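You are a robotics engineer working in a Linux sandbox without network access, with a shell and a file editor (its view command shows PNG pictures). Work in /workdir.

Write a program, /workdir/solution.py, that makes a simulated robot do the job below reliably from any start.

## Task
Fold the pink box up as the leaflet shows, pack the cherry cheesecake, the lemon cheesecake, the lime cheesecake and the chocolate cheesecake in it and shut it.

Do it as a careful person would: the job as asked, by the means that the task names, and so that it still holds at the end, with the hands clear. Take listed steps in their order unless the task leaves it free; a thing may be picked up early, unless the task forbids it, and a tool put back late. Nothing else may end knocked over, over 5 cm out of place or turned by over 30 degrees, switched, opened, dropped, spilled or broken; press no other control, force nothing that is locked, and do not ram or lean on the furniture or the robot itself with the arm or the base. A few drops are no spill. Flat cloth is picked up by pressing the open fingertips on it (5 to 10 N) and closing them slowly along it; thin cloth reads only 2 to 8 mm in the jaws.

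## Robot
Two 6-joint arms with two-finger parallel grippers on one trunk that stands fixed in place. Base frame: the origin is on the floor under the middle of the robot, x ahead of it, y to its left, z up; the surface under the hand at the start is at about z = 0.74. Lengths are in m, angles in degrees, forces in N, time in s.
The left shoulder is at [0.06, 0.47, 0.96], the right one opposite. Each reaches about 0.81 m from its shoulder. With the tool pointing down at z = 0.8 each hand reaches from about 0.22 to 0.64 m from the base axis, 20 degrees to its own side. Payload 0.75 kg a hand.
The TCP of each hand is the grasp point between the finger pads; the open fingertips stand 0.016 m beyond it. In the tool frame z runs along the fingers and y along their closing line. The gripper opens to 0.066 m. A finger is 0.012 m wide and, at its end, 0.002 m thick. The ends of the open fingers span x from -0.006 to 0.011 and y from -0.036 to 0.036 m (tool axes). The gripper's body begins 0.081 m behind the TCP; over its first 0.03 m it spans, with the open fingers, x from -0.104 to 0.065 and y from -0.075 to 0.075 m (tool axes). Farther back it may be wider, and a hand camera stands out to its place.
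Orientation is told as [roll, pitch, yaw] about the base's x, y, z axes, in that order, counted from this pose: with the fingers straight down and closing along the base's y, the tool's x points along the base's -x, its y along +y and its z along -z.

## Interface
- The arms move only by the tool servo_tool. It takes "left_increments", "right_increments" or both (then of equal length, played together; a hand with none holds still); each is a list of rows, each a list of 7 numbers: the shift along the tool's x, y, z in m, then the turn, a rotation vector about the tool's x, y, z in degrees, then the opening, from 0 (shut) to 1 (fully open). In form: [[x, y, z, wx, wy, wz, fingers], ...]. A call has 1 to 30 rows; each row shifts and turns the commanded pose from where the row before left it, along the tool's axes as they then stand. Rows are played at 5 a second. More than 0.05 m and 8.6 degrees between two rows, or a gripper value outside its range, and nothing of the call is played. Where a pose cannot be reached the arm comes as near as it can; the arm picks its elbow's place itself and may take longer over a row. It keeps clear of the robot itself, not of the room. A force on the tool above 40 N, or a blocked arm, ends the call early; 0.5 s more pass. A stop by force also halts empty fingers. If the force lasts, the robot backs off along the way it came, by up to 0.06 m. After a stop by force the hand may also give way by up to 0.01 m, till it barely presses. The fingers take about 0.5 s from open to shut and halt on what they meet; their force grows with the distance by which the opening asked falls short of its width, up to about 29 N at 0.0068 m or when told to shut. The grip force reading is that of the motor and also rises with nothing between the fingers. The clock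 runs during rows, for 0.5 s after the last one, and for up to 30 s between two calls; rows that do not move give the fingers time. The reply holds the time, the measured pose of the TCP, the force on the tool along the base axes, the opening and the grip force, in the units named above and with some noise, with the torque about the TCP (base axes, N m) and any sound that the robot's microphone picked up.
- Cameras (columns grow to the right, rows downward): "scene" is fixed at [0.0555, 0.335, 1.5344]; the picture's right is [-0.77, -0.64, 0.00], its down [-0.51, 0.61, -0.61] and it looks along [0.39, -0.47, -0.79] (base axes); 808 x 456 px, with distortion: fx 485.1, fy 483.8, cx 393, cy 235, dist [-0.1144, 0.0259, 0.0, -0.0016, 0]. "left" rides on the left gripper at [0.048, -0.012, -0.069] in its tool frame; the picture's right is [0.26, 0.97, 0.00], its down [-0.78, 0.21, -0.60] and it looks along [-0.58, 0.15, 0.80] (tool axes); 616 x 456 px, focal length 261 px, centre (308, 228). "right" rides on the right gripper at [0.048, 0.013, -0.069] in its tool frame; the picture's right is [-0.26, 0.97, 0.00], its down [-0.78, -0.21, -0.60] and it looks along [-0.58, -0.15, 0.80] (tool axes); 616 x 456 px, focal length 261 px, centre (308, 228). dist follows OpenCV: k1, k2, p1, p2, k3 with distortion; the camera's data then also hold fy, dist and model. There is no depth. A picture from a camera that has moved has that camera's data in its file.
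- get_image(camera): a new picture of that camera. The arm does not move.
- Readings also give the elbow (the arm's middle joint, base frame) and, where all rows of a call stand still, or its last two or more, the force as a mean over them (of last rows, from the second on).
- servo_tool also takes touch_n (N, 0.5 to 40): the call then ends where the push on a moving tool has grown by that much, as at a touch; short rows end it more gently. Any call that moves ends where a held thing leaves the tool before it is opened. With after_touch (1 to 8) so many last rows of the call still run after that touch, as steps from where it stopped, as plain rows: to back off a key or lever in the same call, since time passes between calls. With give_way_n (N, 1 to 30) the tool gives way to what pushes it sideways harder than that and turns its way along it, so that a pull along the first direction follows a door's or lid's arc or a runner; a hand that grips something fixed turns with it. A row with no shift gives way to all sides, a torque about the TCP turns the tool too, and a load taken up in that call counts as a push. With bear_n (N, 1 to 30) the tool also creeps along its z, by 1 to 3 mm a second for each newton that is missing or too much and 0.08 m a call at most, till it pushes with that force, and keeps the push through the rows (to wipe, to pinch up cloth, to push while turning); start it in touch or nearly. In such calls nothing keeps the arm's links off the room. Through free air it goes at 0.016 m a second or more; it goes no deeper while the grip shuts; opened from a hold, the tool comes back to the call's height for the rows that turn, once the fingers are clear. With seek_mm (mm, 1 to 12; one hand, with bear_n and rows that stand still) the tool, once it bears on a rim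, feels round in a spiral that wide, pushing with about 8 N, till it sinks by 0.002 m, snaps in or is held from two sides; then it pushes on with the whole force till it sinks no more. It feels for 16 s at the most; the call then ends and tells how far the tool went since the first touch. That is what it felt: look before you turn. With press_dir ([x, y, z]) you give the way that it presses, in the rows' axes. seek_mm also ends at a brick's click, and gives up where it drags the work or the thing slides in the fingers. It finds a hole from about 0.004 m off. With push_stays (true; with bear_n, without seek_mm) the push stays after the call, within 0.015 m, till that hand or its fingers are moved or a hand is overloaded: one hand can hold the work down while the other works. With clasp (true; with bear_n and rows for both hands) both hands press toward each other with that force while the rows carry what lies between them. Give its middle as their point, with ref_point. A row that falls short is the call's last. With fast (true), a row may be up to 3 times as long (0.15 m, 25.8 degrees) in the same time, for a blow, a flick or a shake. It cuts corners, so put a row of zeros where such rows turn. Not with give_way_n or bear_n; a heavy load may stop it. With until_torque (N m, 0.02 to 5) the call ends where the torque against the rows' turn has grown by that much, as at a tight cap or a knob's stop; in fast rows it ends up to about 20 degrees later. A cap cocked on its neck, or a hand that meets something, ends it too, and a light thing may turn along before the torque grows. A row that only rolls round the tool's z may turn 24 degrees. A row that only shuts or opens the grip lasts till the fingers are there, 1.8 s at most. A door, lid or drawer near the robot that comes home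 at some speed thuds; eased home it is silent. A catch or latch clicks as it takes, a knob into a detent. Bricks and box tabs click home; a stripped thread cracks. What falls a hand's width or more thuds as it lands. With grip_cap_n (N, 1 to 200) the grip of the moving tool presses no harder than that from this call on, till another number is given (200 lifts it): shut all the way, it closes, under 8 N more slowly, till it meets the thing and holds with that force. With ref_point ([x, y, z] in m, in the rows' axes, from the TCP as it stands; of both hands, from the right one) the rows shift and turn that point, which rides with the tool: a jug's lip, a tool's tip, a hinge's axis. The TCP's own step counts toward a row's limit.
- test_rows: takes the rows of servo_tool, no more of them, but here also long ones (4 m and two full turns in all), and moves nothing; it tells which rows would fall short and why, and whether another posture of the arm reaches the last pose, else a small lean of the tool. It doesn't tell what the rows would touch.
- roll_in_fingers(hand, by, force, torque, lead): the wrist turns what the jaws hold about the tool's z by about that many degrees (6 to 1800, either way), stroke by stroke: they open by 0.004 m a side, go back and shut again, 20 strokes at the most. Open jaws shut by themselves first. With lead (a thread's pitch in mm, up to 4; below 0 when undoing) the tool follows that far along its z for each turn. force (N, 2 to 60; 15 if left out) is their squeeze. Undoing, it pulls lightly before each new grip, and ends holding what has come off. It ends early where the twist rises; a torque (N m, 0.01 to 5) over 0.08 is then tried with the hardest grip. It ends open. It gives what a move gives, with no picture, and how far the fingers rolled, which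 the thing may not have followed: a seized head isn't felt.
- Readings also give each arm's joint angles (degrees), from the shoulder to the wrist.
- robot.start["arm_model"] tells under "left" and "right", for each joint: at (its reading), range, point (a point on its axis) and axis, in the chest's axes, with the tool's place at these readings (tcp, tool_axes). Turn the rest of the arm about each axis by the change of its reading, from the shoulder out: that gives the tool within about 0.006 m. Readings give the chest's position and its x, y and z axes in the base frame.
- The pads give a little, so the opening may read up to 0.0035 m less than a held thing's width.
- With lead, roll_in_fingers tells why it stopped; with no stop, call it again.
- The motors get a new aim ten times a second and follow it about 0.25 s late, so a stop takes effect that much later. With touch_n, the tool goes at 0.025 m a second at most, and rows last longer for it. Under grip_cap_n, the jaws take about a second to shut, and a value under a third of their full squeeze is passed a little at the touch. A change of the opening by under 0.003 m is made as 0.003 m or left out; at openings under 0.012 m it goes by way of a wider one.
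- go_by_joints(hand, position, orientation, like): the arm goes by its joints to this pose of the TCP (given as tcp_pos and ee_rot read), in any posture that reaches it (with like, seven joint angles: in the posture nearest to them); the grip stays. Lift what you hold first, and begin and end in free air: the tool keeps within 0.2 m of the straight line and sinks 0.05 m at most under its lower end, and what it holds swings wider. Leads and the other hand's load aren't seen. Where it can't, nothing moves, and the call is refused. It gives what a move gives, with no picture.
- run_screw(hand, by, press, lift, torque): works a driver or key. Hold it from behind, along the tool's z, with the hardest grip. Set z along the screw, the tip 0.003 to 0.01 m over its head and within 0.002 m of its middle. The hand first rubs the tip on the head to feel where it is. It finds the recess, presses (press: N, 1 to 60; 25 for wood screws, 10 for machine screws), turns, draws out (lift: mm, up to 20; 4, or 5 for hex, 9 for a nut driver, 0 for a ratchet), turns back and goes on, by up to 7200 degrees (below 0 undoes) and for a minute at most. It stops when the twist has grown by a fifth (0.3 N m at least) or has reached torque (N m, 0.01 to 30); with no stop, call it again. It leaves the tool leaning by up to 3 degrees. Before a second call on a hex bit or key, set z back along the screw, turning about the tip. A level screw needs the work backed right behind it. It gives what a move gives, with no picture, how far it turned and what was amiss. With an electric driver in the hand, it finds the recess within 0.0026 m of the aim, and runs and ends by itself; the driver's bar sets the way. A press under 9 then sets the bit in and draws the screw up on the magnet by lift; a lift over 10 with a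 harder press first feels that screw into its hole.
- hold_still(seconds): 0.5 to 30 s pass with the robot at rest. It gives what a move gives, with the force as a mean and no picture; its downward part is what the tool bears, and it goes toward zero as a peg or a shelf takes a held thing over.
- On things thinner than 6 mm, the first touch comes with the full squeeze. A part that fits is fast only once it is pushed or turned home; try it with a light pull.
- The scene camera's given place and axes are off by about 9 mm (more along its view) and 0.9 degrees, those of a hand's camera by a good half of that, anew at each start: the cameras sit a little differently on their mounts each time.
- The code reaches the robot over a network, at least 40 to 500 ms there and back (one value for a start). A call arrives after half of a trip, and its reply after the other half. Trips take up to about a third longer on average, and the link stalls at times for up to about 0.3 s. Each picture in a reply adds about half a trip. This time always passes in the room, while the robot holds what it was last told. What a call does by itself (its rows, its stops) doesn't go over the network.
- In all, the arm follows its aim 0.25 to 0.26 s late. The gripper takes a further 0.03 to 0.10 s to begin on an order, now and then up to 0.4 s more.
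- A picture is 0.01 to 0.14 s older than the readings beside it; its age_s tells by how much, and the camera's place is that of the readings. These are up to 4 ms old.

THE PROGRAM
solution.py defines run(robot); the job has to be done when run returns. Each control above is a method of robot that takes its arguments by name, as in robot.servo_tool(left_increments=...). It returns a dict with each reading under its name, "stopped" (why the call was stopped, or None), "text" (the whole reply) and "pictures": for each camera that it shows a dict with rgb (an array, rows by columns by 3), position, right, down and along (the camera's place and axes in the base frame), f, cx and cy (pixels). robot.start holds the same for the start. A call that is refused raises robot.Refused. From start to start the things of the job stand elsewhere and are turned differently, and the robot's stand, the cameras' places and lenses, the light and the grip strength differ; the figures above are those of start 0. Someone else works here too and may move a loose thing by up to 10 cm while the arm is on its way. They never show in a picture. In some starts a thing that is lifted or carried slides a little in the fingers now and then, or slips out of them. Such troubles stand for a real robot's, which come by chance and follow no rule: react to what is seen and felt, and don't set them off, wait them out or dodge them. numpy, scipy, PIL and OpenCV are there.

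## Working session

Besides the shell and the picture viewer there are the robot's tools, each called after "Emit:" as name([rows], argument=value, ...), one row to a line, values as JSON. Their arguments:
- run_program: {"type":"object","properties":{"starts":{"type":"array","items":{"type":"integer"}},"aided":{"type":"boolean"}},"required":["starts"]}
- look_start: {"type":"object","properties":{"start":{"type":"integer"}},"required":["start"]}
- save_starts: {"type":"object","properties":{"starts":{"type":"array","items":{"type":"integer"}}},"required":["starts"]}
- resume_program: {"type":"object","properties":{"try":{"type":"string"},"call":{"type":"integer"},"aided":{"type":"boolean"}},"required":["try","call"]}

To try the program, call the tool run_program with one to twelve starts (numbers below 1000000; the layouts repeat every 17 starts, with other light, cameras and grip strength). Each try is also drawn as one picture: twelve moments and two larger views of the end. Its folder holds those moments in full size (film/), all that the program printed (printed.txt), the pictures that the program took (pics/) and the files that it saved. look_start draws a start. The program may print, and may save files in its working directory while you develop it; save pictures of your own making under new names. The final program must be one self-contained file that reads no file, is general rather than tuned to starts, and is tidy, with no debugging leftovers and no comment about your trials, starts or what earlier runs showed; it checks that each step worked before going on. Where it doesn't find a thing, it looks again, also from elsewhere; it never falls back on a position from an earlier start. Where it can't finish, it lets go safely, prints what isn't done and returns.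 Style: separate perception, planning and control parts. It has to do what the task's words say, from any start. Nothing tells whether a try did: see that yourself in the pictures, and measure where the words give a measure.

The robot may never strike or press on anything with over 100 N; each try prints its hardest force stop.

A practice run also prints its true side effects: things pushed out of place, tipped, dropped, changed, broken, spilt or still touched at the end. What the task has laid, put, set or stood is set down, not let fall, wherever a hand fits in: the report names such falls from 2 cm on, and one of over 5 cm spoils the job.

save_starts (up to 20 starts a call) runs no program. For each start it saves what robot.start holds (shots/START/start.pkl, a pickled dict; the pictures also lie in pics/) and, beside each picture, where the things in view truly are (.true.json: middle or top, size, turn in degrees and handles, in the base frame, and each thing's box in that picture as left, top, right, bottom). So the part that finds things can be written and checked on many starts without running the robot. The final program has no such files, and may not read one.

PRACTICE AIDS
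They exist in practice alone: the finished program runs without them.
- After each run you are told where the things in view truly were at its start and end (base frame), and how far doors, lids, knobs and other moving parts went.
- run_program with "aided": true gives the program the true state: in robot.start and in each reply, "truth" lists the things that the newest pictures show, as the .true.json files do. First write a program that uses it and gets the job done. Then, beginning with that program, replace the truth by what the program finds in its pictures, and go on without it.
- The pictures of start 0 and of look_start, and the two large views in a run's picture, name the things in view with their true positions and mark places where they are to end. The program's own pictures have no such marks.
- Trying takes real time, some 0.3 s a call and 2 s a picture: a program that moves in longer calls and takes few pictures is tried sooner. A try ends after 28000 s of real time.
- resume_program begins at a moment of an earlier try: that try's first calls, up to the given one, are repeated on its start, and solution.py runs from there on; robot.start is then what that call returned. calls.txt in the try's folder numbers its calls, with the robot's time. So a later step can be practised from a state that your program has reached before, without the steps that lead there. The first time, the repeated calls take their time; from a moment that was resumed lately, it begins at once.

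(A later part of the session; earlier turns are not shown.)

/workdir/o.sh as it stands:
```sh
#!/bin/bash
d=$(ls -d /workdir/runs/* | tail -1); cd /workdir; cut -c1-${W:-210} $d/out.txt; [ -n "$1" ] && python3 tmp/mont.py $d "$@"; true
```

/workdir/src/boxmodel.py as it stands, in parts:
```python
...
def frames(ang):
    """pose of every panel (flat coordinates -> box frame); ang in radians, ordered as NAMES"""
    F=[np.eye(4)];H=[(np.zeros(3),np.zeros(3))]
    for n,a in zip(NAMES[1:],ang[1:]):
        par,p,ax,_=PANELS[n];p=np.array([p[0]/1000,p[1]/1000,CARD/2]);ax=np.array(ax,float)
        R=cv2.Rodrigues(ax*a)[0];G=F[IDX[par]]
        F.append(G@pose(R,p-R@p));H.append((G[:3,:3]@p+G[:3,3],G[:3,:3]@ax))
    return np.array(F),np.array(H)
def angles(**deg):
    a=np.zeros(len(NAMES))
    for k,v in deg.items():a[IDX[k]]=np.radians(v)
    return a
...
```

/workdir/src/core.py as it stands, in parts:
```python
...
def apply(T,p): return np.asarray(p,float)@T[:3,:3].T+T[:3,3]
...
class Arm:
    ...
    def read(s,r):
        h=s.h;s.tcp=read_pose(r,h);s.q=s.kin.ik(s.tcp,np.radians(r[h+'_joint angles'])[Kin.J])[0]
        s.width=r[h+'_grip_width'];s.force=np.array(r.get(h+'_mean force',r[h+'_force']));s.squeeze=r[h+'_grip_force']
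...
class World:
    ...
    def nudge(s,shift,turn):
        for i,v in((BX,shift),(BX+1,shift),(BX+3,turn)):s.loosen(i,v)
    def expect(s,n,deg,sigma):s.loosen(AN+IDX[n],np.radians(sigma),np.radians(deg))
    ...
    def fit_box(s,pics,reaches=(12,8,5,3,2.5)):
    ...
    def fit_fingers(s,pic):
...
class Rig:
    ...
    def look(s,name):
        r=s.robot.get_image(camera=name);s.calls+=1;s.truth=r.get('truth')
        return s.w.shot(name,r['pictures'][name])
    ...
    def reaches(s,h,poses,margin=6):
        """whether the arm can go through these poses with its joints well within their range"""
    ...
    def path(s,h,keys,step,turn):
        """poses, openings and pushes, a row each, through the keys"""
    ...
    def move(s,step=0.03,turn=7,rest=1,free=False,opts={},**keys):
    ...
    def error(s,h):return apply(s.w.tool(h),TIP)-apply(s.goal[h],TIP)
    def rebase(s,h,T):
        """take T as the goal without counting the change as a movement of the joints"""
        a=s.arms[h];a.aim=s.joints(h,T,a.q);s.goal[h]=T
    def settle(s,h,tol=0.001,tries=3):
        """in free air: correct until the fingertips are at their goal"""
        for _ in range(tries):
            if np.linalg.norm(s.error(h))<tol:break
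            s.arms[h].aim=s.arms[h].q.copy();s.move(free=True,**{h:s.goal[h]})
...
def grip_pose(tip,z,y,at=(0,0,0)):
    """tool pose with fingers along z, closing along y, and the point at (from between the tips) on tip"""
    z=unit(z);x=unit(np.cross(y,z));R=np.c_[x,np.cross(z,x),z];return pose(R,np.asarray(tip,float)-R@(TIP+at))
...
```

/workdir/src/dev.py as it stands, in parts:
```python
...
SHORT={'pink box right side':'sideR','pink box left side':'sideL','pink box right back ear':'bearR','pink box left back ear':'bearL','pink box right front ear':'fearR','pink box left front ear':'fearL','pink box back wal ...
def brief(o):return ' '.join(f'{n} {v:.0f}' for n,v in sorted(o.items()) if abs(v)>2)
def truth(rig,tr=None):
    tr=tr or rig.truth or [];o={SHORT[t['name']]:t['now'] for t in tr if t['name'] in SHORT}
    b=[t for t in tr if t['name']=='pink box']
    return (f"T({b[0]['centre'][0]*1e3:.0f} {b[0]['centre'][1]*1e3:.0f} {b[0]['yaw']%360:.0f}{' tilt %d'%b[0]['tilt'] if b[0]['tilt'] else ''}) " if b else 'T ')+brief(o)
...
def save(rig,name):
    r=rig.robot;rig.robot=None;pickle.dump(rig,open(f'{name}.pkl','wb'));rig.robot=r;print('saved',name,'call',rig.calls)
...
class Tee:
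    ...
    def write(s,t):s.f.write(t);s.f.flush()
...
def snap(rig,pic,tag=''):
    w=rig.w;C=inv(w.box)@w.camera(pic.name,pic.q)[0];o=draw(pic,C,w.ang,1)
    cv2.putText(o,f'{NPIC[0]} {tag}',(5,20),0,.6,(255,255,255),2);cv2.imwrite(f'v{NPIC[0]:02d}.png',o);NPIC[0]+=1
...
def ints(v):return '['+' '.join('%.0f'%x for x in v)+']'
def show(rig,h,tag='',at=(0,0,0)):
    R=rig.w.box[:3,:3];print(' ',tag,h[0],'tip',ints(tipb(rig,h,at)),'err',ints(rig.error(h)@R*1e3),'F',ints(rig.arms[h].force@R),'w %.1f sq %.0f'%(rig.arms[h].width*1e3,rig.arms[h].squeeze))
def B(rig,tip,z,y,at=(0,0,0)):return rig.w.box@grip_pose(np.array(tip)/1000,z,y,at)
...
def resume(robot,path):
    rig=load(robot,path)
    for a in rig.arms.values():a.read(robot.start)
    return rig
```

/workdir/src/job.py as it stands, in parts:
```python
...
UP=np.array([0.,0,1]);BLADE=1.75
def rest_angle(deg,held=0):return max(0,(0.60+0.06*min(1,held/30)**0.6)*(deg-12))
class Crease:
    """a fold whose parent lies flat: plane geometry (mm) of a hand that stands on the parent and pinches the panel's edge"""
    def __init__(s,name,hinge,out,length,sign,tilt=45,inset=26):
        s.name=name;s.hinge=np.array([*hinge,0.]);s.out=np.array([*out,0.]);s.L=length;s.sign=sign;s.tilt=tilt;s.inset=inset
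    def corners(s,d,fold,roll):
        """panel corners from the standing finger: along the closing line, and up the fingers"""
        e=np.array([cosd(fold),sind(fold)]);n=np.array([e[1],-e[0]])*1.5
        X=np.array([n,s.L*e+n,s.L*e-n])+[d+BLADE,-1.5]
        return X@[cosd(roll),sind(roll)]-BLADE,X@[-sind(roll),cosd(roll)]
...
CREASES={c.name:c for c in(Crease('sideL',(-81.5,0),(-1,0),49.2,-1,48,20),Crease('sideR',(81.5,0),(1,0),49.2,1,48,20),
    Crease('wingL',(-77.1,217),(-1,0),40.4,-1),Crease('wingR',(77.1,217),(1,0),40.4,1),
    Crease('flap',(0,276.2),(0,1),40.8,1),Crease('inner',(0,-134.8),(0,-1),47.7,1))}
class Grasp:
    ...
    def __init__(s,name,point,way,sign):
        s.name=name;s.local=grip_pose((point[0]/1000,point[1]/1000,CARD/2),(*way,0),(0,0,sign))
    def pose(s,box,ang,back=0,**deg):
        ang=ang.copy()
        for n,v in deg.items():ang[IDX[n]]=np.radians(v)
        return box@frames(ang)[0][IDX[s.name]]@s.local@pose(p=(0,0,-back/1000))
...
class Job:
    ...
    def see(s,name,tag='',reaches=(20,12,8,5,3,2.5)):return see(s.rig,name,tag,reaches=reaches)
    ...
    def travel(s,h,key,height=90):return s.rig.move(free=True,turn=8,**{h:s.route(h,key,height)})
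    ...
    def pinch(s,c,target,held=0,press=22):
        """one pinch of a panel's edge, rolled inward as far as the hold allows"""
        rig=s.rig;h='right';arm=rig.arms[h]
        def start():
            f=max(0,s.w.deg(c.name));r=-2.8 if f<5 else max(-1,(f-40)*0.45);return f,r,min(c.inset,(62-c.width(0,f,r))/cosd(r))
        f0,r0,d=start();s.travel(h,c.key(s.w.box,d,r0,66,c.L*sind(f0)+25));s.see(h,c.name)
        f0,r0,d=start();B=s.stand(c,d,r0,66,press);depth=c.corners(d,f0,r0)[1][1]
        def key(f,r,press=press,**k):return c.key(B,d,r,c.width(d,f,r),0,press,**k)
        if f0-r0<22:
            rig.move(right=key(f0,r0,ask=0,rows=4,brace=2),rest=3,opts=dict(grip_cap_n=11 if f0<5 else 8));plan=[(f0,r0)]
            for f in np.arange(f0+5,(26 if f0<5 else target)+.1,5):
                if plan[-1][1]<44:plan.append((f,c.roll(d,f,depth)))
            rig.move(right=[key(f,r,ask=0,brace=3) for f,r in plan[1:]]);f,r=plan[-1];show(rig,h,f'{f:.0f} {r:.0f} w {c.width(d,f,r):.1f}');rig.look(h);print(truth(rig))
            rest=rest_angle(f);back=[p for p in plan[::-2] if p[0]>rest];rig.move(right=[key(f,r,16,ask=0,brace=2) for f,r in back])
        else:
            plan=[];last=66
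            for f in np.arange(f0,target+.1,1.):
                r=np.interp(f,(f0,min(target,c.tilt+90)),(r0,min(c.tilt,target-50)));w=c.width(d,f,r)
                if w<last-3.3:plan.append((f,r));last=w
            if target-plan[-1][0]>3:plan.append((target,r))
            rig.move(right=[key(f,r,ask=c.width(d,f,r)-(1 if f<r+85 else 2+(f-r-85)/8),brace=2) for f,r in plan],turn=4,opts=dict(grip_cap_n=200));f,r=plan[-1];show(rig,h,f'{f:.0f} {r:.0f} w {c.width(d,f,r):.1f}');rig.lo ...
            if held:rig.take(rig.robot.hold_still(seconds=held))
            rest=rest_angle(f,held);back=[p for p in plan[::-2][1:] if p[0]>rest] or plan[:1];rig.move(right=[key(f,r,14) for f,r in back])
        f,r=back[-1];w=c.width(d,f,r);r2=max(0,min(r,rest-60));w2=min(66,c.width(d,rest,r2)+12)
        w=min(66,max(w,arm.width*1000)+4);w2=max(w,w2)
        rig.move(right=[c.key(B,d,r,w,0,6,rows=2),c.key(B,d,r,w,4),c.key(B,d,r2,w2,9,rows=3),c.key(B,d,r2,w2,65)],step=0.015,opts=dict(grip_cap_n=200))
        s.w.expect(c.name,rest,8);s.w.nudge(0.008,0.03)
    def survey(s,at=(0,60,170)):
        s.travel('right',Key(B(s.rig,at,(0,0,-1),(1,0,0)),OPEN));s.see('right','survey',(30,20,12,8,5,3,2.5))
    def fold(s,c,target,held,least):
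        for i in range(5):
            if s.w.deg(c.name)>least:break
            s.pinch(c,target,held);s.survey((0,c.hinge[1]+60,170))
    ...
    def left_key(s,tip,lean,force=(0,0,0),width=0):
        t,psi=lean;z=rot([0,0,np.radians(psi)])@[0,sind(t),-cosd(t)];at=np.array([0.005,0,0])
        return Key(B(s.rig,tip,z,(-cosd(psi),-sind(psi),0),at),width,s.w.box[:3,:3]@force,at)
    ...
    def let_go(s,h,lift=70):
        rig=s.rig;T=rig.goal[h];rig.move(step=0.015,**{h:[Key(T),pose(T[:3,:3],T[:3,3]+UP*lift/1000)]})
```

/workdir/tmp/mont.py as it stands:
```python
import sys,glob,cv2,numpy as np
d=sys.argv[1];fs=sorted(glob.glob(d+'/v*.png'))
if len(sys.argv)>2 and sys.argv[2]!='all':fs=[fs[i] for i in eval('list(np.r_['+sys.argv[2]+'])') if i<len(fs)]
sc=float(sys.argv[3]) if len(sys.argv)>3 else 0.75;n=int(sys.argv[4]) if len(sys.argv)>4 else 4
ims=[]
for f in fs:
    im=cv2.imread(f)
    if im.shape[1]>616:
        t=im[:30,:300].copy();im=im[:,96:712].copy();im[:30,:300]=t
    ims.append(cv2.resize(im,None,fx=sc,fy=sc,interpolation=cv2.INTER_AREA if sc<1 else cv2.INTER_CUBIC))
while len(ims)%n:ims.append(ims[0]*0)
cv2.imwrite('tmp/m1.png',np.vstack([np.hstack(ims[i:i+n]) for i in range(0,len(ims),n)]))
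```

View /workdir/tmp/m1.png

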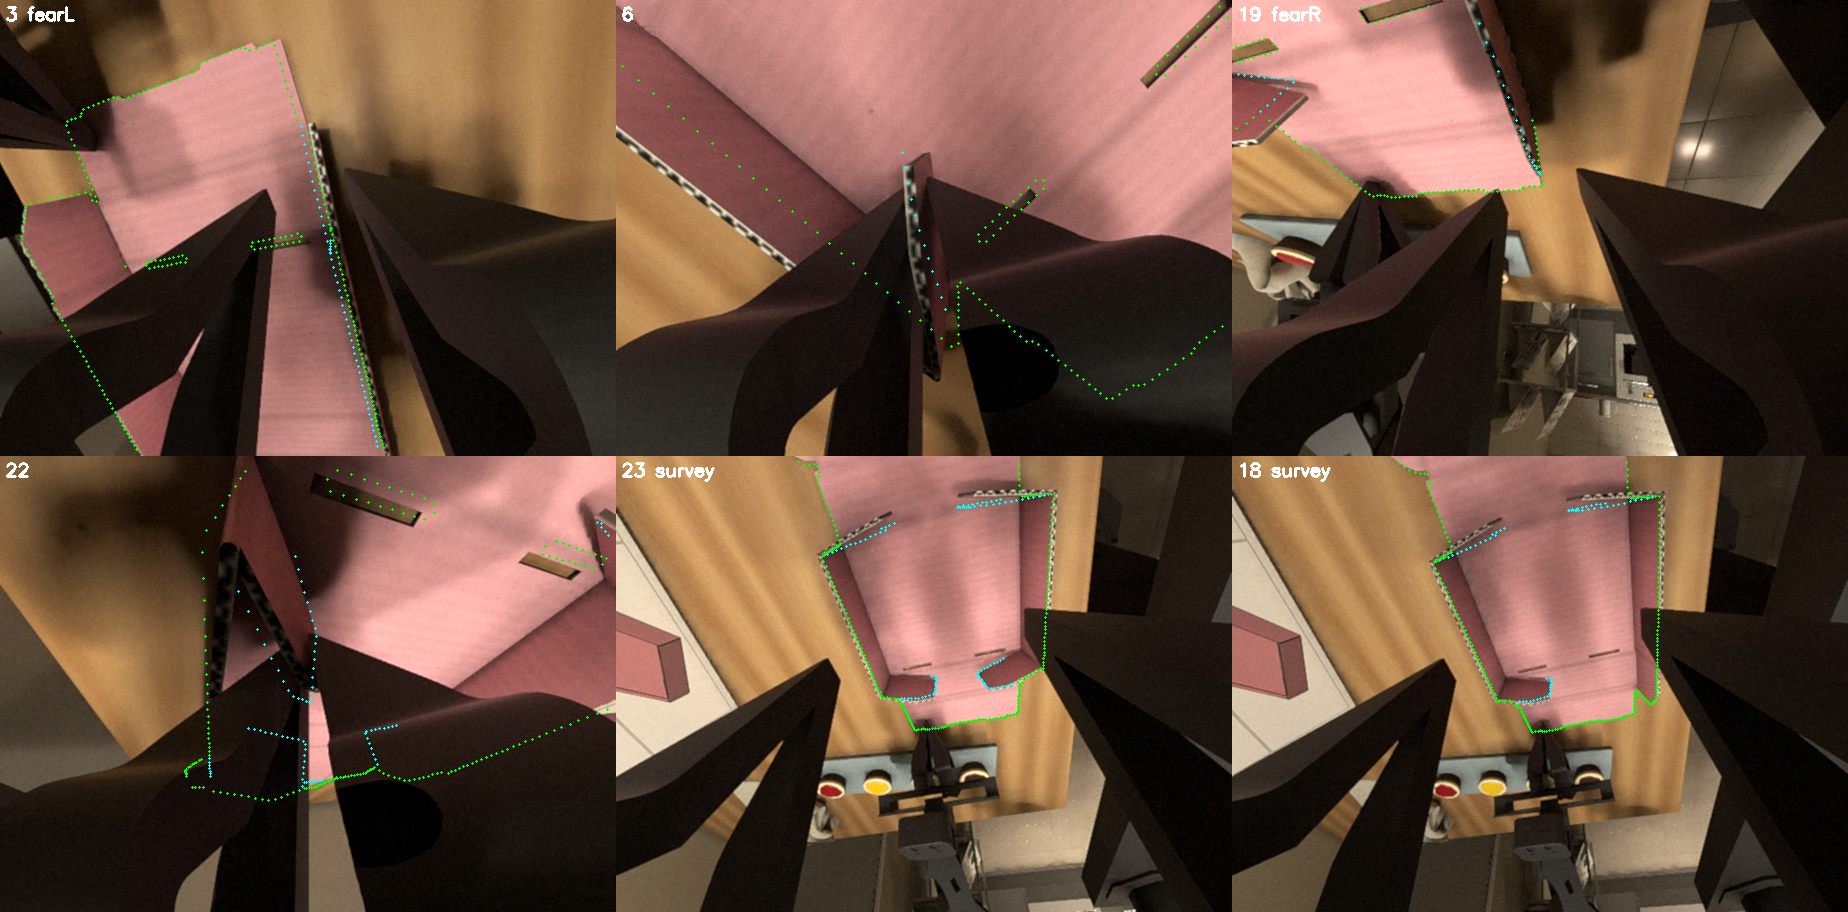

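```bash
cd /workdir; cat >> src/job.py <<'E'
    def pin(s,tip=(0,10,3),lean=18,press=24):
        """hold the box down with both right fingertips"""
        rig=s.rig;h='right';tip=np.array(tip,float);z=(0,-sind(lean),-cosd(lean));at=np.array([-0.005,0,0])
        def key(up,f=0):return Key(B(rig,tip+UP*up,z,(-1,0,0),at),0.05,-f*UP,at)
        s.travel(h,key(70),110);s.see(h,'pin')
        rig.move(right=key(8),step=0.015,free=True);rig.settle(h,0.002);rig.move(right=[key(0,4),key(0,press)],step=0.004);show(rig,h,'pins')
    def jaw_key(s,box,y,z,tilt,w,finger,x=0,force=(0,0),ask=None,rows=0):
        """left jaws in the box's lengthwise plane, the tip of the lower (-1) or upper (1) finger at y, z"""
        at=np.array([0,-finger*w/2000,0]);T=box@grip_pose(np.array([x,y,z])/1000,(0,sind(tilt),-cosd(tilt)),(0,-cosd(tilt),-sind(tilt)),at)
        return Key(T,(w if ask is None else ask)/1000,box[:3,:3]@[0,*force],at,rows)
    def peek(s,tag,cam='right',h='left'):
        show(s.rig,h,tag);snap(s.rig,s.rig.look(cam),tag);print('    ',truth(s.rig))
    def raise_front(s):
        rig=s.rig;h='left';w=s.w;k=lambda y,z,**o:s.jaw_key(box,y,z,30,48,-1,**o);box=w.box
        s.travel(h,k(-195,50),110);p=rig.look(h);print('fingers',w.fit_fingers(p),w.fit_box([p],(40,30,20,12,8,5,3,2.5)));snap(rig,p,'left');box=w.box
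        rig.move(left=k(-192,9),step=0.015,free=True);rig.settle(h,0.002)
        rig.move(left=[k(-192,3),k(-192,1,force=(0,-4))],step=0.003);show(rig,h,'down')
        box=pose(box[:3,:3],box[:3,3]+UP*np.clip(rig.error(h)[2],-.004,.004));rig.rebase(h,k(-192,1).T)
        rig.move(left=[k(-175,1,force=(3,-2))],step=0.005);s.peek('under')
        rig.move(left=[k(-130,5,force=(4,0))],step=0.007);s.peek('wedge')
        rig.move(left=[k(-104,26,force=(5,2)),k(-80.5,40,force=(7,0))],step=0.007);s.peek('up')
        rig.move(left=[k(-100,36),k(-125,40),k(-165,80),k(-200,80)],step=0.012);s.peek('off')
        w.expect('front',47,6);w.expect('top',5,3);w.expect('inner',5,3)
    def roll_front(s,reach=24):
        rig=s.rig;h='left';w=s.w;box=w.box
        def on_wall(front,roll,gap=0):
            F=frames(angles(front=front,top=roll/2,inner=roll/2))[0][IDX['inner']];return apply(F,np.array([0,-134.8-reach,-gap])/1000)[1:]*1000
        def k(front,roll,tilt,gap=0,w=None,force=(0,0),less=0):
            y,z=on_wall(front,roll,gap);w=w or (y+80.5)/cosd(tilt);return s.jaw_key(box,y,z,tilt,w,1,force=force,ask=w-less)
        rig.move(left=[k(47,10,45,25,42),k(47,10,45,8,42)],step=0.012,free=True);s.peek('ready')
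        rig.move(left=[k(60,15,45,0,42,(2,1)),k(75,22,45,0,42,(4,0)),k(90,35,45,0,42,(6,-1))],step=0.007);s.peek('35')
        rig.move(left=[k(90,60,42,0,40,(7,-3)),k(90,90,36,force=(8,-5))],step=0.005);s.peek('90')
        rig.move(left=[k(90,105,33,force=(8,-5),less=1),k(90,120,30,force=(8,-5),less=2)],step=0.004);s.peek('120')
        rig.move(left=[k(90,135,28,force=(8,-4),less=3),k(90,148,26,force=(8,-4),less=4)],step=0.004);s.peek('148')
E
cat > solution.py <<'E'
import sys;sys.path.insert(0,'/workdir/src')
from job import *
def run(robot):
    rig=resume(robot,'/workdir/runs/023_start4/fearR.pkl');w=rig.w;j=Job(rig);h='right'
    j.let_go('left',30);j.travel('left',j.left_key((0,-260,150),(30,0),width=OPEN),120)
    j.pinch(CREASES['inner'],25);j.survey();j.pin();save(rig,'pin')
    j.raise_front();save(rig,'front');j.roll_front();save(rig,'roll')
E
```

```text
(no output)
```

Emit:
resume_program(try="023_start4", call=164, aided=true)

```text
start 4: the program ran to its end; ended at 382 s after 40 calls; force stops 1, the hardest at 40 N; side effects: cake box is still touched; picture: runs/024_start4/film.png
truly, at the start (base frame, m): pink box middle [0.416, -0.178, 0.741], turned -168.0 degrees; cherry cheesecake middle [0.618, 0.057, 0.762], turned 82.0 degrees; pink box inside top [0.417, -0.18, 0.743], turned -168.0 degrees; lemon cheesecake middle [0.539, 0.069, 0.762], turned 132.0 degrees; lime cheesecake middle [0.459, 0.08, 0.762], turned -178.0 degrees; chocolate cheesecake middle [0.38, 0.091, 0.762], turned -128.0 degrees; pink box right side middle [0.313, -0.2, 0.741], turned to -0.0 degrees (shut 90.0, open 0.0); pink box inner wall middle [0.383, -0.022, 0.741], turned to 0.0 degrees (shut 90.0, open 0.0); pink box right back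 ear middle [0.334, -0.301, 0.741], turned to 0.0 degrees (shut 90.0, open 0.0); cake board middle [0.499, 0.074, 0.745], turned 82.0 degrees; pink box back wall middle [0.438, -0.279, 0.741], turned to -0.0 degrees (shut 90.0, open 0.0); pink box wall top middle [0.389, -0.049, 0.741], turned to -0.0 degrees (shut 90.0, open 0.0); pink box right front ear middle [0.291, -0.097, 0.741], turned to -0.0 degrees (shut 90.0, open 0.0); pink box front wall middle [0.395, -0.076, 0.741], turned to -0.0 degrees (shut 90.0, open 0.0); pink box left side middle [0.52, -0.156, 0.741], turned to -0.0 degrees (shut 90.0, open 0.0); pink box right lid wing middle [0.365, -0.399, 0.741], turned to 0.0 degrees (shut 90.0, open 0.0)
truly, at the end (base frame, m): pink box middle [0.369, -0.249, 0.741], turned -179.0 degrees; cherry cheesecake middle [0.618, 0.057, 0.762], turned 82.0 degrees; pink box inside top [0.369, -0.251, 0.743], turned -179.0 degrees; lemon cheesecake middle [0.539, 0.069, 0.762], turned 132.0 degrees; lime cheesecake middle [0.459, 0.08, 0.762], turned -178.0 degrees; chocolate cheesecake middle [0.38, 0.091, 0.762], turned -128.0 degrees; pink box wall top middle [0.366, -0.122, 0.764], turned to 1.3 degrees (shut 90.0, open 0.0); pink box inner wall middle [0.366, -0.098, 0.777], turned to 1.4 degrees (shut 90.0, open 0.0); pink box front wall middle [0.367, -0.148, 0.752], turned to 25.7 degrees (shut 90.0, open 0.0); pink box right front ear middle [0.306, -0.167, 0.773], turned to 75.6 degrees (shut 90.0, open 0.0); pink box left front ear middle [0.427, -0.164, 0.772], turned to 73.2 degrees (shut 90.0, open 0.0); pink box right side middle [0.281, -0.25, 0.765], turned to 74.5 degrees (shut 90.0, open 0.0); pink box left side middle [0.456, -0.247, 0.765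], turned to 76.2 degrees (shut 90.0, open 0.0); pink box right back ear middle [0.308, -0.332, 0.772], turned to 76.9 degrees (shut 90.0, open 0.0); pink box left back ear middle [0.431, -0.33, 0.772], turned to 76.1 degrees (shut 90.0, open 0.0); pink box back wall middle [0.37, -0.353, 0.741], turned to 0.0 degrees (shut 90.0, open 0.0)
truly, parts that move: pink box right side turns from 90 (shut) to 0 (open) degrees: -0 at the start, -0 to 87.7 on the way, 74.5 at the end; pink box inner wall turns from 90 (shut) to 0 (open) degrees: 0 at the start, -0.6 to 10.3 on the way, 1.4 at the end; pink box right back ear turns from 90 (shut) to 0 (open) degrees: 0 at the start, -0.7 to 149.1 on the way, 76.9 at the end; pink box back wall turns from 90 (shut) to 0 (open) degrees: -0 at the start, -1.1 to 0.4 on the way, 0 at the end; pink box wall top turns from 90 (shut) to 0 (open) degrees: -0 at the start, -0.4 to 10.3 on the way, 1.3 at the end; pink box right front ear turns from 90 (shut) to 0 (open) degrees: -0 at the start, -0.1 to 145.6 on the way, 75.6 at the end; pink box front wall turns from 90 (shut) to 0 (open) degrees: -0 at the start, -1.8 to 57.4 on the way, 25.7 at the end; pink box left side turns from 90 (shut) to 0 (open) degrees: -0 at the start, -0 to 87.2 on the way, 76.2 at the end
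```

```bash
cd /workdir; ./o.sh all 0.6 5
```

```text
0 inner r 54/63 E(368 -194 177) bearL 84 bearR 84 fearL 79 fearR 77 sideL 84 sideR 77 | T(367 -195 178) bearL 77 fearL 73 fearR 76 sideL 83 sideR 77
  25 16 w 60.5 r tip [0 -150 12] err [1 0 -2] F [-6 -11 16] w 54.2 sq 10
T(367 -196 179) bearL 77 fearL 73 fearR 76 inner 10 sideL 83 sideR 77 top 10
1 survey r 160/196 E(365 -200 178) bearL 84 bearR 84 fearL 79 fearR 77 inner 2 sideL 84 sideR 77 | T(366 -203 178) bearL 77 bearR 78 fearL 73 fearR 76 sideL 83 sideR 77
2 pin r 77/104 E(365 -204 177) bearL 84 bearR 84 fearL 79 fearR 77 sideL 84 sideR 77 | T(366 -203 178) bearL 77 bearR 78 fearL 73 fearR 76 sideL 83 sideR 77
  pins r tip [-0 8 4] err [-0 3 -0] F [2 5 27] w 49.9 sq 0
saved pin call 182
fingers 0.6842105263157895 (48, 57)
  down l tip [0 -170 14] err [0 1 1] F [5 -7 9] w 47.6 sq 0
  under l tip [-1 -161 14] err [-1 -7 0] F [11 -21 10] w 49.7 sq 4
     T(366 -202 178) bearL 77 bearR 78 fearL 73 fearR 76 sideL 83 sideR 77
  ! 361.7 ['stopped in row 3 (right hand): the force on the tool passed its limit at 40 N (the readings are from after the stop); the commanded pose is now the measured one']
  wedge l tip [-4 -160 14] err [0 0 0] F [-3 1 6] w 47.8 sq 0
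     T(368 -205 178) bearL 77 bearR 78 fearL 73 fearR 75 sideL 83 sideR 77
  up l tip [0 -51 79] err [0 8 26] F [6 -13 1] w 48.2 sq 1
     T(369 -248 181) bearL 76 bearR 77 fearL 79 fearR 78 front 57 inner 5 sideL 76 sideR 74 top 7
  off l tip [-1 -177 108] err [-1 2 15] F [-6 7 -1] w 47.8 sq 0
     T(369 -249 181) bearL 76 bearR 77 fearL 73 fearR 76 front 26 sideL 76 sideR 74
saved front call 194
  ready l tip [-3 -148 60] err [-3 5 17] F [4 -5 2] w 41.9 sq 0
     T(369 -249 181) bearL 76 bearR 77 fearL 73 fearR 76 front 26 sideL 76 sideR 74
  35 l tip [5 -72 77] err [5 7 15] F [5 -7 1] w 41.9 sq 0
     T(369 -249 181) bearL 76 bearR 77 fearL 73 fearR 76 front 26 sideL 76 sideR 74
  90 l tip [9 -59 54] err [9 7 8] F [6 -9 1] w 38.7 sq 0
     T(369 -249 181) bearL 76 bearR 77 fearL 73 fearR 76 front 26 sideL 76 sideR 74
  120 l tip [9 -58 44] err [9 8 9] F [7 -10 0] w 30.8 sq 0
     T(369 -249 181) bearL 76 bearR 77 fearL 73 fearR 76 front 26 sideL 76 sideR 74
  148 l tip [9 -60 40] err [9 10 12] F [7 -10 1] w 19.8 sq 0
     T(369 -249 181) bearL 76 bearR 77 fearL 73 fearR 76 front 26 sideL 76 sideR 74
saved roll call 204
```

```bash
cd /workdir; sed -i "s/Crease('inner',(0,-134.8),(0,-1),47.7,1))/Crease('inner',(0,-134.8),(0,-1),47.7,1,45,2.5))/; s/def pin(s,tip=(0,10,3),lean=18,press=24)/def pin(s,tip=(0,10,3),lean=18,press=19)/" src/job.py
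cat > solution.py <<'E'
import sys;sys.path.insert(0,'/workdir/src')
from job import *
def run(robot):
    rig=resume(robot,'/workdir/runs/023_start4/fearR.pkl');w=rig.w;j=Job(rig);h='right'
    j.let_go('left',30);j.travel('left',j.left_key((0,-260,150),(30,0),width=OPEN),120);save(rig,'a')
    j.pinch(CREASES['inner'],25);j.survey();w.expect('inner',7,1);save(rig,'b')
    j.pinch(CREASES['inner'],50);j.survey();j.pin();save(rig,'pin')
    j.raise_front();save(rig,'front');j.roll_front();save(rig,'roll')
E
```

```text
(no output)
```

Emit:
resume_program(try="023_start4", call=164, aided=true)

```text
start 4: the program crashed; ended at 406 s after 56 calls; force stops 0; side effects: cake box is still touched; cake box front is still touched; cake box inner is still touched; picture: runs/025_start4/film.png
truly, at the start (base frame, m): pink box middle [0.416, -0.178, 0.741], turned -168.0 degrees; cherry cheesecake middle [0.618, 0.057, 0.762], turned 82.0 degrees; pink box inside top [0.417, -0.18, 0.743], turned -168.0 degrees; lemon cheesecake middle [0.539, 0.069, 0.762], turned 132.0 degrees; lime cheesecake middle [0.459, 0.08, 0.762], turned -178.0 degrees; chocolate cheesecake middle [0.38, 0.091, 0.762], turned -128.0 degrees; pink box right side middle [0.313, -0.2, 0.741], turned to -0.0 degrees (shut 90.0, open 0.0); pink box inner wall middle [0.383, -0.022, 0.741], turned to 0.0 degrees (shut 90.0, open 0.0); pink box right back ear middle [0.334, -0.301, 0.741], turned to 0.0 degrees (shut 90.0, open 0.0); cake board middle [0.499, 0.074, 0.745], turned 82.0 degrees; pink box back wall middle [0.438, -0.279, 0.741], turned to -0.0 degrees (shut 90.0, open 0.0); pink box wall top middle [0.389, -0.049, 0.741], turned to -0.0 degrees (shut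 90.0, open 0.0); pink box right front ear middle [0.291, -0.097, 0.741], turned to -0.0 degrees (shut 90.0, open 0.0); pink box front wall middle [0.395, -0.076, 0.741], turned to -0.0 degrees (shut 90.0, open 0.0); pink box left side middle [0.52, -0.156, 0.741], turned to -0.0 degrees (shut 90.0, open 0.0); pink box right lid wing middle [0.365, -0.399, 0.741], turned to 0.0 degrees (shut 90.0, open 0.0)
truly, at the end (base frame, m): pink box middle [0.366, -0.205, 0.741], turned 179.0 degrees; cherry cheesecake middle [0.618, 0.057, 0.762], turned 82.0 degrees; pink box inside top [0.366, -0.207, 0.743], turned 179.0 degrees; lemon cheesecake middle [0.539, 0.069, 0.762], turned 132.0 degrees; lime cheesecake middle [0.459, 0.08, 0.762], turned -178.0 degrees; chocolate cheesecake middle [0.38, 0.091, 0.762], turned -128.0 degrees; pink box wall top middle [0.368, -0.14, 0.792], turned to 31.6 degrees (shut 90.0, open 0.0); pink box inner wall middle [0.367, -0.166, 0.798], turned to 35.7 degrees (shut 90.0, open 0.0); pink box front wall middle [0.368, -0.132, 0.766], turned to 102.8 degrees (shut 90.0, open 0.0); pink box right front ear middle [0.293, -0.152, 0.77], turned to 144.4 degrees (shut 90.0, open 0.0); pink box left front ear middle [0.441, -0.155, 0.771], turned to 141.7 degrees (shut 90.0, open 0.0); pink box right side middle [0.276, -0.203, 0.765], turned to 70.1 degrees (shut 90.0, open 0.0); pink box back wall middle [0.363, -0.309, 0.741], turned to 0.1 degrees (shut 90.0, open 0.0); pink box right back ear middle [0.299, -0.285, 0.774], turned to 77.8 degrees (shut 90.0, open 0.0); pink box left side middle [0.456, -0.208, 0.764], turned to 68.9 degrees (shut 90.0, open 0.0); pink box left back ear middle [0.429, -0.289, 0.774], turned to 76.9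 degrees (shut 90.0, open 0.0)
truly, parts that move: pink box right side turns from 90 (shut) to 0 (open) degrees: -0 at the start, -0 to 77.4 on the way, 70.1 at the end; pink box inner wall turns from 90 (shut) to 0 (open) degrees: 0 at the start, 0 to 35.7 on the way, 35.7 at the end; pink box right back ear turns from 90 (shut) to 0 (open) degrees: 0 at the start, 0 to 78 on the way, 77.8 at the end; pink box back wall turns from 90 (shut) to 0 (open) degrees: -0 at the start, -0.1 to 0.1 on the way, 0.1 at the end; pink box wall top turns from 90 (shut) to 0 (open) degrees: -0 at the start, -1.5 to 31.6 on the way, 31.6 at the end; pink box right front ear turns from 90 (shut) to 0 (open) degrees: -0 at the start, -0 to 144.6 on the way, 144.4 at the end; pink box front wall turns from 90 (shut) to 0 (open) degrees: -0 at the start, -0.5 to 102.8 on the way, 102.8 at the end; pink box left side turns from 90 (shut) to 0 (open) degrees: -0 at the start, -0 to 82.8 on the way, 68.9 at the end
Traceback (most recent call last):
  File "solution.py", line 8, in run
    j.raise_front();save(rig,'front');j.roll_front();save(rig,'roll')
                                      ~~~~~~~~~~~~^^
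  File "/workdir/src/job.py", line 160, in roll_front
    rig.move(left=[k(90,135,28,force=(8,-4),less=3),k(90,148,26,force=(8,-4),less=4)],step=0.004);s.peek('148')
    ~~~~~~~~^^^^^^^^^^^^^^^^^^^^^^^^^^^^^^^^^^^^^^^^^^^^^^^^^^^^^^^^^^^^^^^^^^^^^^^^^^^^^^^^^^^^^
  File "/workdir/src/core.py", line 223, in move
    q0={h:s.arms[h].q.copy() for h in keys};R={h:s.rows(h,s.path(h,k if isinstance(k,list) else [k],step,turn)) for h,k in keys.items()}
                                                 ~~~~~~^^^^^^^^^^^^^^^^^^^^^^^^^^^^^^^^^^^^^^^^^^^^^^^^^^^^^^^^
  File "/workdir/src/core.py", line 215, in rows
    for T,g,push in path:Q.append(s.joints(h,T,Q[-1]))
                                  ~~~~~~~~^^^^^^^^^^^
  File "/workdir/src/core.py", line 180, in joints
    if err>2e-3:raise Unreachable(f'{h} cannot reach {T[:3,3].round(3)} {err:.3f}')
                ^^^^^^^^^^^^^^^^^^^^^^^^^^^^^^^^^^^^^^^^^^^^^^^^^^^^^^^^^^^^^^^^^^^
core.Unreachable: left cannot reach [ 0.4 -0.1  0.8] 0.007
```

```bash
cd /workdir; ./o.sh all 0.6 5 | sed 's/bear[LR] [0-9]* //g'
```

```text
saved a call 166
0 inner r 40/43 E(368 -194 177) fearL 79 fearR 77 sideL 84 sideR 77 | T(367 -195 178) fearL 73 fearR 76 sideL 83 sideR 77
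  25 20 w 49.4 r tip [0 -155 13] err [-0 1 -2] F [-5 -9 17] w 41.0 sq 11
T(367 -197 178) fearL 73 fearR 76 inner 19 sideL 83 sideR 77 top 4
1 survey r 153/191 E(365 -201 178) fearL 79 fearR 77 sideL 84 sideR 77 | T(366 -204 178) fearL 73 fearR 76 inner 3 sideL 83 sideR 77
saved b call 181
2 inner r 32/48 E(366 -203 177) fearL 79 fearR 77 inner 7 sideL 84 sideR 77 | T(366 -204 178) fearL 73 fearR 76 inner 3 sideL 83 sideR 77
  47 36 w 47.6 r tip [-5 -149 19] err [-3 3 -1] F [-4 -4 21] w 46.4 sq 6
T(366 -204 178) fearL 73 fearR 76 inner 35 sideL 83 sideR 77 top 7
3 survey r 161/192 E(364 -202 178) fearL 79 fearR 77 inner 15 sideL 84 sideR 77 | T(365 -207 179) fearL 73 fearR 75 inner 15 sideL 83 sideR 77
4 pin r 73/104 E(364 -206 178) fearL 79 fearR 77 inner 13 sideL 84 sideR 77 | T(365 -207 179) fearL 73 fearR 75 inner 15 sideL 83 sideR 77
  pins r tip [1 8 4] err [1 3 -0] F [-0 3 21] w 49.3 sq 0
saved pin call 200
fingers 0.6973684210526315 (49, 58)
  down l tip [-0 -170 15] err [-0 1 2] F [6 -8 8] w 47.7 sq 0
  under l tip [3 -153 15] err [3 1 -0] F [5 -7 4] w 47.8 sq 0
     T(366 -205 179) fearL 73 fearR 75 inner 15 sideL 83 sideR 77
  wedge l tip [-0 -108 22] err [-0 1 3] F [1 -6 1] w 48.8 sq 2
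     T(366 -205 178) fearL 73 fearR 75 front 16 inner 27 sideL 83 sideR 77 top 10
  up l tip [-0 -59 56] err [-0 0 2] F [6 -15 -0] w 48.6 sq 2
     T(366 -205 179) fearL 94 fearR 93 front 91 inner 15 sideL 76 sideR 73
  off l tip [0 -179 93] err [0 0 -0] F [-6 6 -2] w 47.5 sq 0
     T(366 -205 179) fearL 73 fearR 76 front 44 inner 15 sideL 76 sideR 73
saved front call 212
  ready l tip [-1 -152 43] err [-1 0 0] F [5 -5 1] w 41.5 sq 0
     T(366 -205 179) fearL 73 fearR 76 front 44 inner 15 sideL 76 sideR 73
  35 l tip [4 -77 65] err [4 2 2] F [6 -8 2] w 41.2 sq 0
     T(366 -205 179) fearL 105 fearR 103 front 94 inner 23 sideL 74 sideR 72 top 8
  90 l tip [3 -62 54] err [3 4 8] F [5 -13 8] w 37.4 sq 0
     T(366 -205 179) fearL 121 fearR 117 front 98 inner 34 sideL 72 sideR 72 top 30
  120 l tip [3 -58 51] err [3 8 16] F [4 -11 12] w 33.5 sq 4
     T(366 -205 179) fearL 142 fearR 144 front 103 inner 36 sideL 69 sideR 70 top 32
```

```bash
cd /workdir; python3 - <<'E'
s=open('src/job.py').read()
a=s.index("    def roll_front(");s=s[:a]
s+='''    def roll_front(s,reach=27):
        rig=s.rig;h='left';w=s.w;box=w.box
        def on_wall(front,roll,gap=0):
            F=frames(angles(front=front,top=roll/2,inner=roll/2))[0][IDX['inner']];return apply(F,np.array([0,-134.8-reach,-gap])/1000)[1:]*1000
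        def k(front,roll,tilt,gap=0,w=None,force=(0,0),less=0):
            y,z=on_wall(front,roll,gap)
            for tilt in range(tilt,48,2):
                n=np.array([-sind(front),-cosd(front)]);ww=w or (1.5-n@[y+79,z-1.5])/(-n@[cosd(tilt),sind(tilt)])
                key=s.jaw_key(box,y,z,tilt,ww,1,force=force,ask=ww-less)
                if rig.reaches(h,[key.T]):break
            print('key',front,roll,tilt,ints([y,z,ww]));return key
        rig.move(left=[k(45,15,45,25,42),k(45,15,45,8,42)],step=0.012,free=True)
        rig.move(left=[k(58,25,45,0,42,(2,1)),k(72,40,45,0,42,(3,0)),k(78,60,45,0,42,(4,-2))],step=0.007);s.peek('60')
        rig.move(left=[k(80,80,42,0,44,(4,-5)),k(81,100,38,force=(4,-8))],step=0.005);s.peek('100')
        rig.move(left=[k(83,112,35,force=(5,-9),less=1),k(86,124,32,force=(6,-9),less=2)],step=0.004);s.peek('124')
        rig.move(left=[k(88,136,30,force=(6,-8),less=3),k(89,146,28,force=(6,-7),less=4)],step=0.004);s.peek('146')
'''
open('src/job.py','w').write(s)
s=open('src/dev.py').read()
s=s.replace("def brief(o):return ' '.join(f'{n} {v:.0f}' for n,v in sorted(o.items()) if abs(v)>2)","""AB=dict(sideR='sR',sideL='sL',bearR='bR',bearL='bL',fearR='fR',fearL='fL',wingR='wR',wingL='wL',front='F',top='T',inner='I',back='B',lid='L',flap='P')
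def brief(o):return ' '.join(f'{AB[n]}{o[n]:.0f}' for n in AB if n in o and abs(o[n])>2)""")
open('src/dev.py','w').write(s)
E
cat > solution.py <<'E'
import sys;sys.path.insert(0,'/workdir/src')
from job import *
def run(robot):
    rig=resume(robot,'/workdir/runs/025_start4/front.pkl');w=rig.w;j=Job(rig);h='right'
    j.roll_front();save(rig,'roll');snap(rig,rig.look('left'));snap(rig,rig.look('scene'))
E
```

```text
(no output)
```

Emit:
resume_program(try="025_start4", call=212, aided=true)

```text
start 4: the program ran to its end; ended at 407 s after 11 calls; force stops 0; side effects: cake box is still touched; cake box front is still touched; cake box inner is still touched; picture: runs/026_start4/film.png
truly, at the start (base frame, m): pink box middle [0.416, -0.178, 0.741], turned -168.0 degrees; cherry cheesecake middle [0.618, 0.057, 0.762], turned 82.0 degrees; pink box inside top [0.417, -0.18, 0.743], turned -168.0 degrees; lemon cheesecake middle [0.539, 0.069, 0.762], turned 132.0 degrees; lime cheesecake middle [0.459, 0.08, 0.762], turned -178.0 degrees; chocolate cheesecake middle [0.38, 0.091, 0.762], turned -128.0 degrees; pink box right side middle [0.313, -0.2, 0.741], turned to -0.0 degrees (shut 90.0, open 0.0); pink box inner wall middle [0.383, -0.022, 0.741], turned to 0.0 degrees (shut 90.0, open 0.0); pink box right back ear middle [0.334, -0.301, 0.741], turned to 0.0 degrees (shut 90.0, open 0.0); cake board middle [0.499, 0.074, 0.745], turned 82.0 degrees; pink box back wall middle [0.438, -0.279, 0.741], turned to -0.0 degrees (shut 90.0, open 0.0); pink box wall top middle [0.389, -0.049, 0.741], turned to -0.0 degrees (shut 90.0, open 0.0); pink box right front ear middle [0.291, -0.097, 0.741], turned to -0.0 degrees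 (shut 90.0, open 0.0); pink box front wall middle [0.395, -0.076, 0.741], turned to -0.0 degrees (shut 90.0, open 0.0); pink box left side middle [0.52, -0.156, 0.741], turned to -0.0 degrees (shut 90.0, open 0.0); pink box right lid wing middle [0.365, -0.399, 0.741], turned to 0.0 degrees (shut 90.0, open 0.0)
truly, at the end (base frame, m): pink box middle [0.367, -0.207, 0.741], turned 178.0 degrees; cherry cheesecake middle [0.618, 0.057, 0.762], turned 82.0 degrees; pink box inside top [0.367, -0.209, 0.743], turned 178.0 degrees; lemon cheesecake middle [0.539, 0.069, 0.762], turned 132.0 degrees; lime cheesecake middle [0.459, 0.08, 0.762], turned -178.0 degrees; chocolate cheesecake middle [0.38, 0.091, 0.762], turned -128.0 degrees; pink box wall top middle [0.369, -0.142, 0.792], turned to 36.0 degrees (shut 90.0, open 0.0); pink box inner wall middle [0.368, -0.168, 0.798], turned to 31.3 degrees (shut 90.0, open 0.0); pink box front wall middle [0.369, -0.133, 0.766], turned to 103.1 degrees (shut 90.0, open 0.0); pink box left front ear middle [0.442, -0.157, 0.77], turned to 145.0 degrees (shut 90.0, open 0.0); pink box right front ear middle [0.294, -0.153, 0.77], turned to 145.7 degrees (shut 90.0, open 0.0); pink box right side middle [0.277, -0.204, 0.765], turned to 70.2 degrees (shut 90.0, open 0.0); pink box back wall middle [0.364, -0.311, 0.741], turned to 0.2 degrees (shut 90.0, open 0.0); pink box right back ear middle [0.3, -0.287, 0.774], turned to 77.8 degrees (shut 90.0, open 0.0); pink box left side middle [0.457, -0.21, 0.765], turned to 70.0 degrees (shut 90.0, open 0.0); pink box left back ear middle [0.429, -0.291, 0.774], turned to 76.9 degrees (shut 90.0, open 0.0)
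truly, parts that move: pink box right side turns from 90 (shut) to 0 (open) degrees: -0 at the start, -0 to 77.4 on the way, 70.2 at the end; pink box inner wall turns from 90 (shut) to 0 (open) degrees: 0 at the start, 0 to 35.3 on the way, 31.3 at the end; pink box right back ear turns from 90 (shut) to 0 (open) degrees: 0 at the start, 0 to 78 on the way, 77.8 at the end; pink box back wall turns from 90 (shut) to 0 (open) degrees: -0 at the start, -0.1 to 0.2 on the way, 0.2 at the end; pink box wall top turns from 90 (shut) to 0 (open) degrees: -0 at the start, -1.5 to 36 on the way, 36 at the end; pink box right front ear turns from 90 (shut) to 0 (open) degrees: -0 at the start, -0 to 145.7 on the way, 145.7 at the end; pink box front wall turns from 90 (shut) to 0 (open) degrees: -0 at the start, -0.5 to 103.1 on the way, 103.1 at the end; pink box left side turns from 90 (shut) to 0 (open) degrees: -0 at the start, -0 to 82.8 on the way, 70 at the end
```

```bash
cd /workdir; ./o.sh all 0.8 3
```

```text
key 45 15 45 [-154 52 42]
key 45 15 45 [-140 60 42]
key 58 25 45 [-112 76 42]
key 72 40 45 [-85 80 42]
key 78 60 45 [-68 75 42]
  60 l tip [2 -83 61] err [2 0 1] F [3 -7 2] w 41.3 sq 0
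     T(366 -205 179) sR72 sL74 bR78 bL77 fR98 fL100 F93 T7 I22
key 80 80 42 [-59 66 44]
key 81 100 38 [-55 56 38]
  100 l tip [2 -68 51] err [2 2 7] F [6 -10 13] w 38.6 sq 2
     T(366 -205 179) sR74 sL73 bR78 bL77 fR114 fL116 F96 T31 I35
key 83 112 35 [-54 49 37]
key 86 124 34 [-53 42 35]
  124 l tip [0 -64 52] err [0 3 20] F [12 -28 23] w 32.2 sq 0
     T(366 -207 178) sR75 sL74 bR78 bL77 fR117 fL119 F97 T36 I32
key 88 136 36 [-54 36 33]
key 89 146 36 [-57 32 29]
  146 l tip [-1 -60 50] err [-1 9 27] F [-2 -0 13] w 27.9 sq 6
     T(367 -207 178) sR70 sL70 bR78 bL77 fR146 fL145 F103 T36 I32
saved roll call 221
```

```bash
cd /workdir; python3 - <<'E'
s=open('src/job.py').read()
s=s.replace('''    def __init__(s,name,hinge,out,length,sign,tilt=45,inset=26):
        s.name=name;''','''    def __init__(s,name,hinge,out,length,sign,tilt=45,inset=26,lip=0):
        s.lip=lip;s.hinges=[name,'top'] if lip else [name];s.name=name;''')
s=s.replace("X=np.array([n,s.L*e+n,s.L*e-n])+[d+BLADE,-1.5]","X=np.array([n,s.L*e+n,s.L*e-n])+[d+BLADE+s.lip*cosd(fold/2),s.lip*sind(fold/2)-1.5]")
s=s.replace('''    def corners(s,d,fold,roll):''','''    def deg(s,w):return sum(w.deg(n) for n in s.hinges)
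    def rest(s,fold,held=0):return len(s.hinges)*rest_angle(fold/len(s.hinges),held)
    def corners(s,d,fold,roll):''')
s=s.replace("Crease('inner',(0,-134.8),(0,-1),47.7,1,45,2.5)","Crease('inner',(0,-128.3),(0,-1),47.7,1,42,16,6.5)")
s=s.replace("f=max(0,s.w.deg(c.name));r=","f=max(0,c.deg(s.w));r=")
s=s.replace("(26 if f0<5 else target)","(c.first if f0<c.flat else target)").replace("11 if f0<5 else 8","11 if f0<c.flat else 8").replace("r=-2.8 if f<5","r=-2.8 if f<c.flat")
s=s.replace("s.lip=lip;","s.lip=lip;s.first=41 if lip else 26;s.flat=5;")
s=s.replace("rest=rest_angle(f);back","rest=c.rest(f);back").replace("rest=rest_angle(f,held);back","rest=c.rest(f,held);back")
s=s.replace("s.w.expect(c.name,rest,8);s.w.nudge(0.008,0.03)","[s.w.expect(n,rest/len(c.hinges),8/len(c.hinges)) for n in c.hinges];s.w.nudge(0.008,0.03)")
s=s.replace("if s.w.deg(c.name)>least:break","if c.deg(s.w)>least:break")
a=s.index("    def raise_front(");s=s[:a]
s+='''    def roll_front(s):
        rig=s.rig;h='left';w=s.w;box=w.box
        def k(y,z,tilt,ww,force=(0,0),less=0):
            for tilt in range(tilt,48,2):
                key=s.jaw_key(box,y,z,tilt,ww,1,force=force,ask=ww-less)
                if rig.reaches(h,[key.T]):break
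            return key
        s.travel(h,k(-175,80,35,66),120);p=rig.look(h);print('fingers',w.fit_fingers(p),w.fit_box([p],(40,30,20,12,8,5,3,2.5)));snap(rig,p,'left');box=w.box
        rig.move(left=[k(-172,50,35,36),k(-165,31,35,36)],step=0.012,free=True);rig.settle(h,0.002)
        rig.move(left=[k(-146,32,35,36,(2,1)),k(-126,53,42,38,(4,1))],step=0.007);s.peek('20')
        rig.move(left=[k(-100,65,45,38,(4,0)),k(-84,69,45,38,(4,-1))],step=0.007);s.peek('50')
        rig.move(left=[k(-65,66,45,40,(4,-2)),k(-54,56,42,40,(5,-4))],step=0.006);s.peek('100')
        rig.move(left=[k(-52,48,38,39,(5,-6)),k(-52,41,35,36,(5,-7),1)],step=0.004);s.peek('124')
        rig.move(left=[k(-54,35,32,32,(5,-7),2),k(-57,31,30,28,(5,-7),3)],step=0.004);s.peek('146')
'''
open('src/job.py','w').write(s)
E
cat > solution.py <<'E'
import sys;sys.path.insert(0,'/workdir/src')
from job import *
def run(robot):
    rig=resume(robot,'/workdir/runs/025_start4/a.pkl');w=rig.w;j=Job(rig);h='right'
    j.fold(CREASES['inner'],140,15,52);j.pin();save(rig,'pin')
    j.roll_front();save(rig,'roll');snap(rig,rig.look('left'));snap(rig,rig.look('scene'))
E
```

```text
(no output)
```

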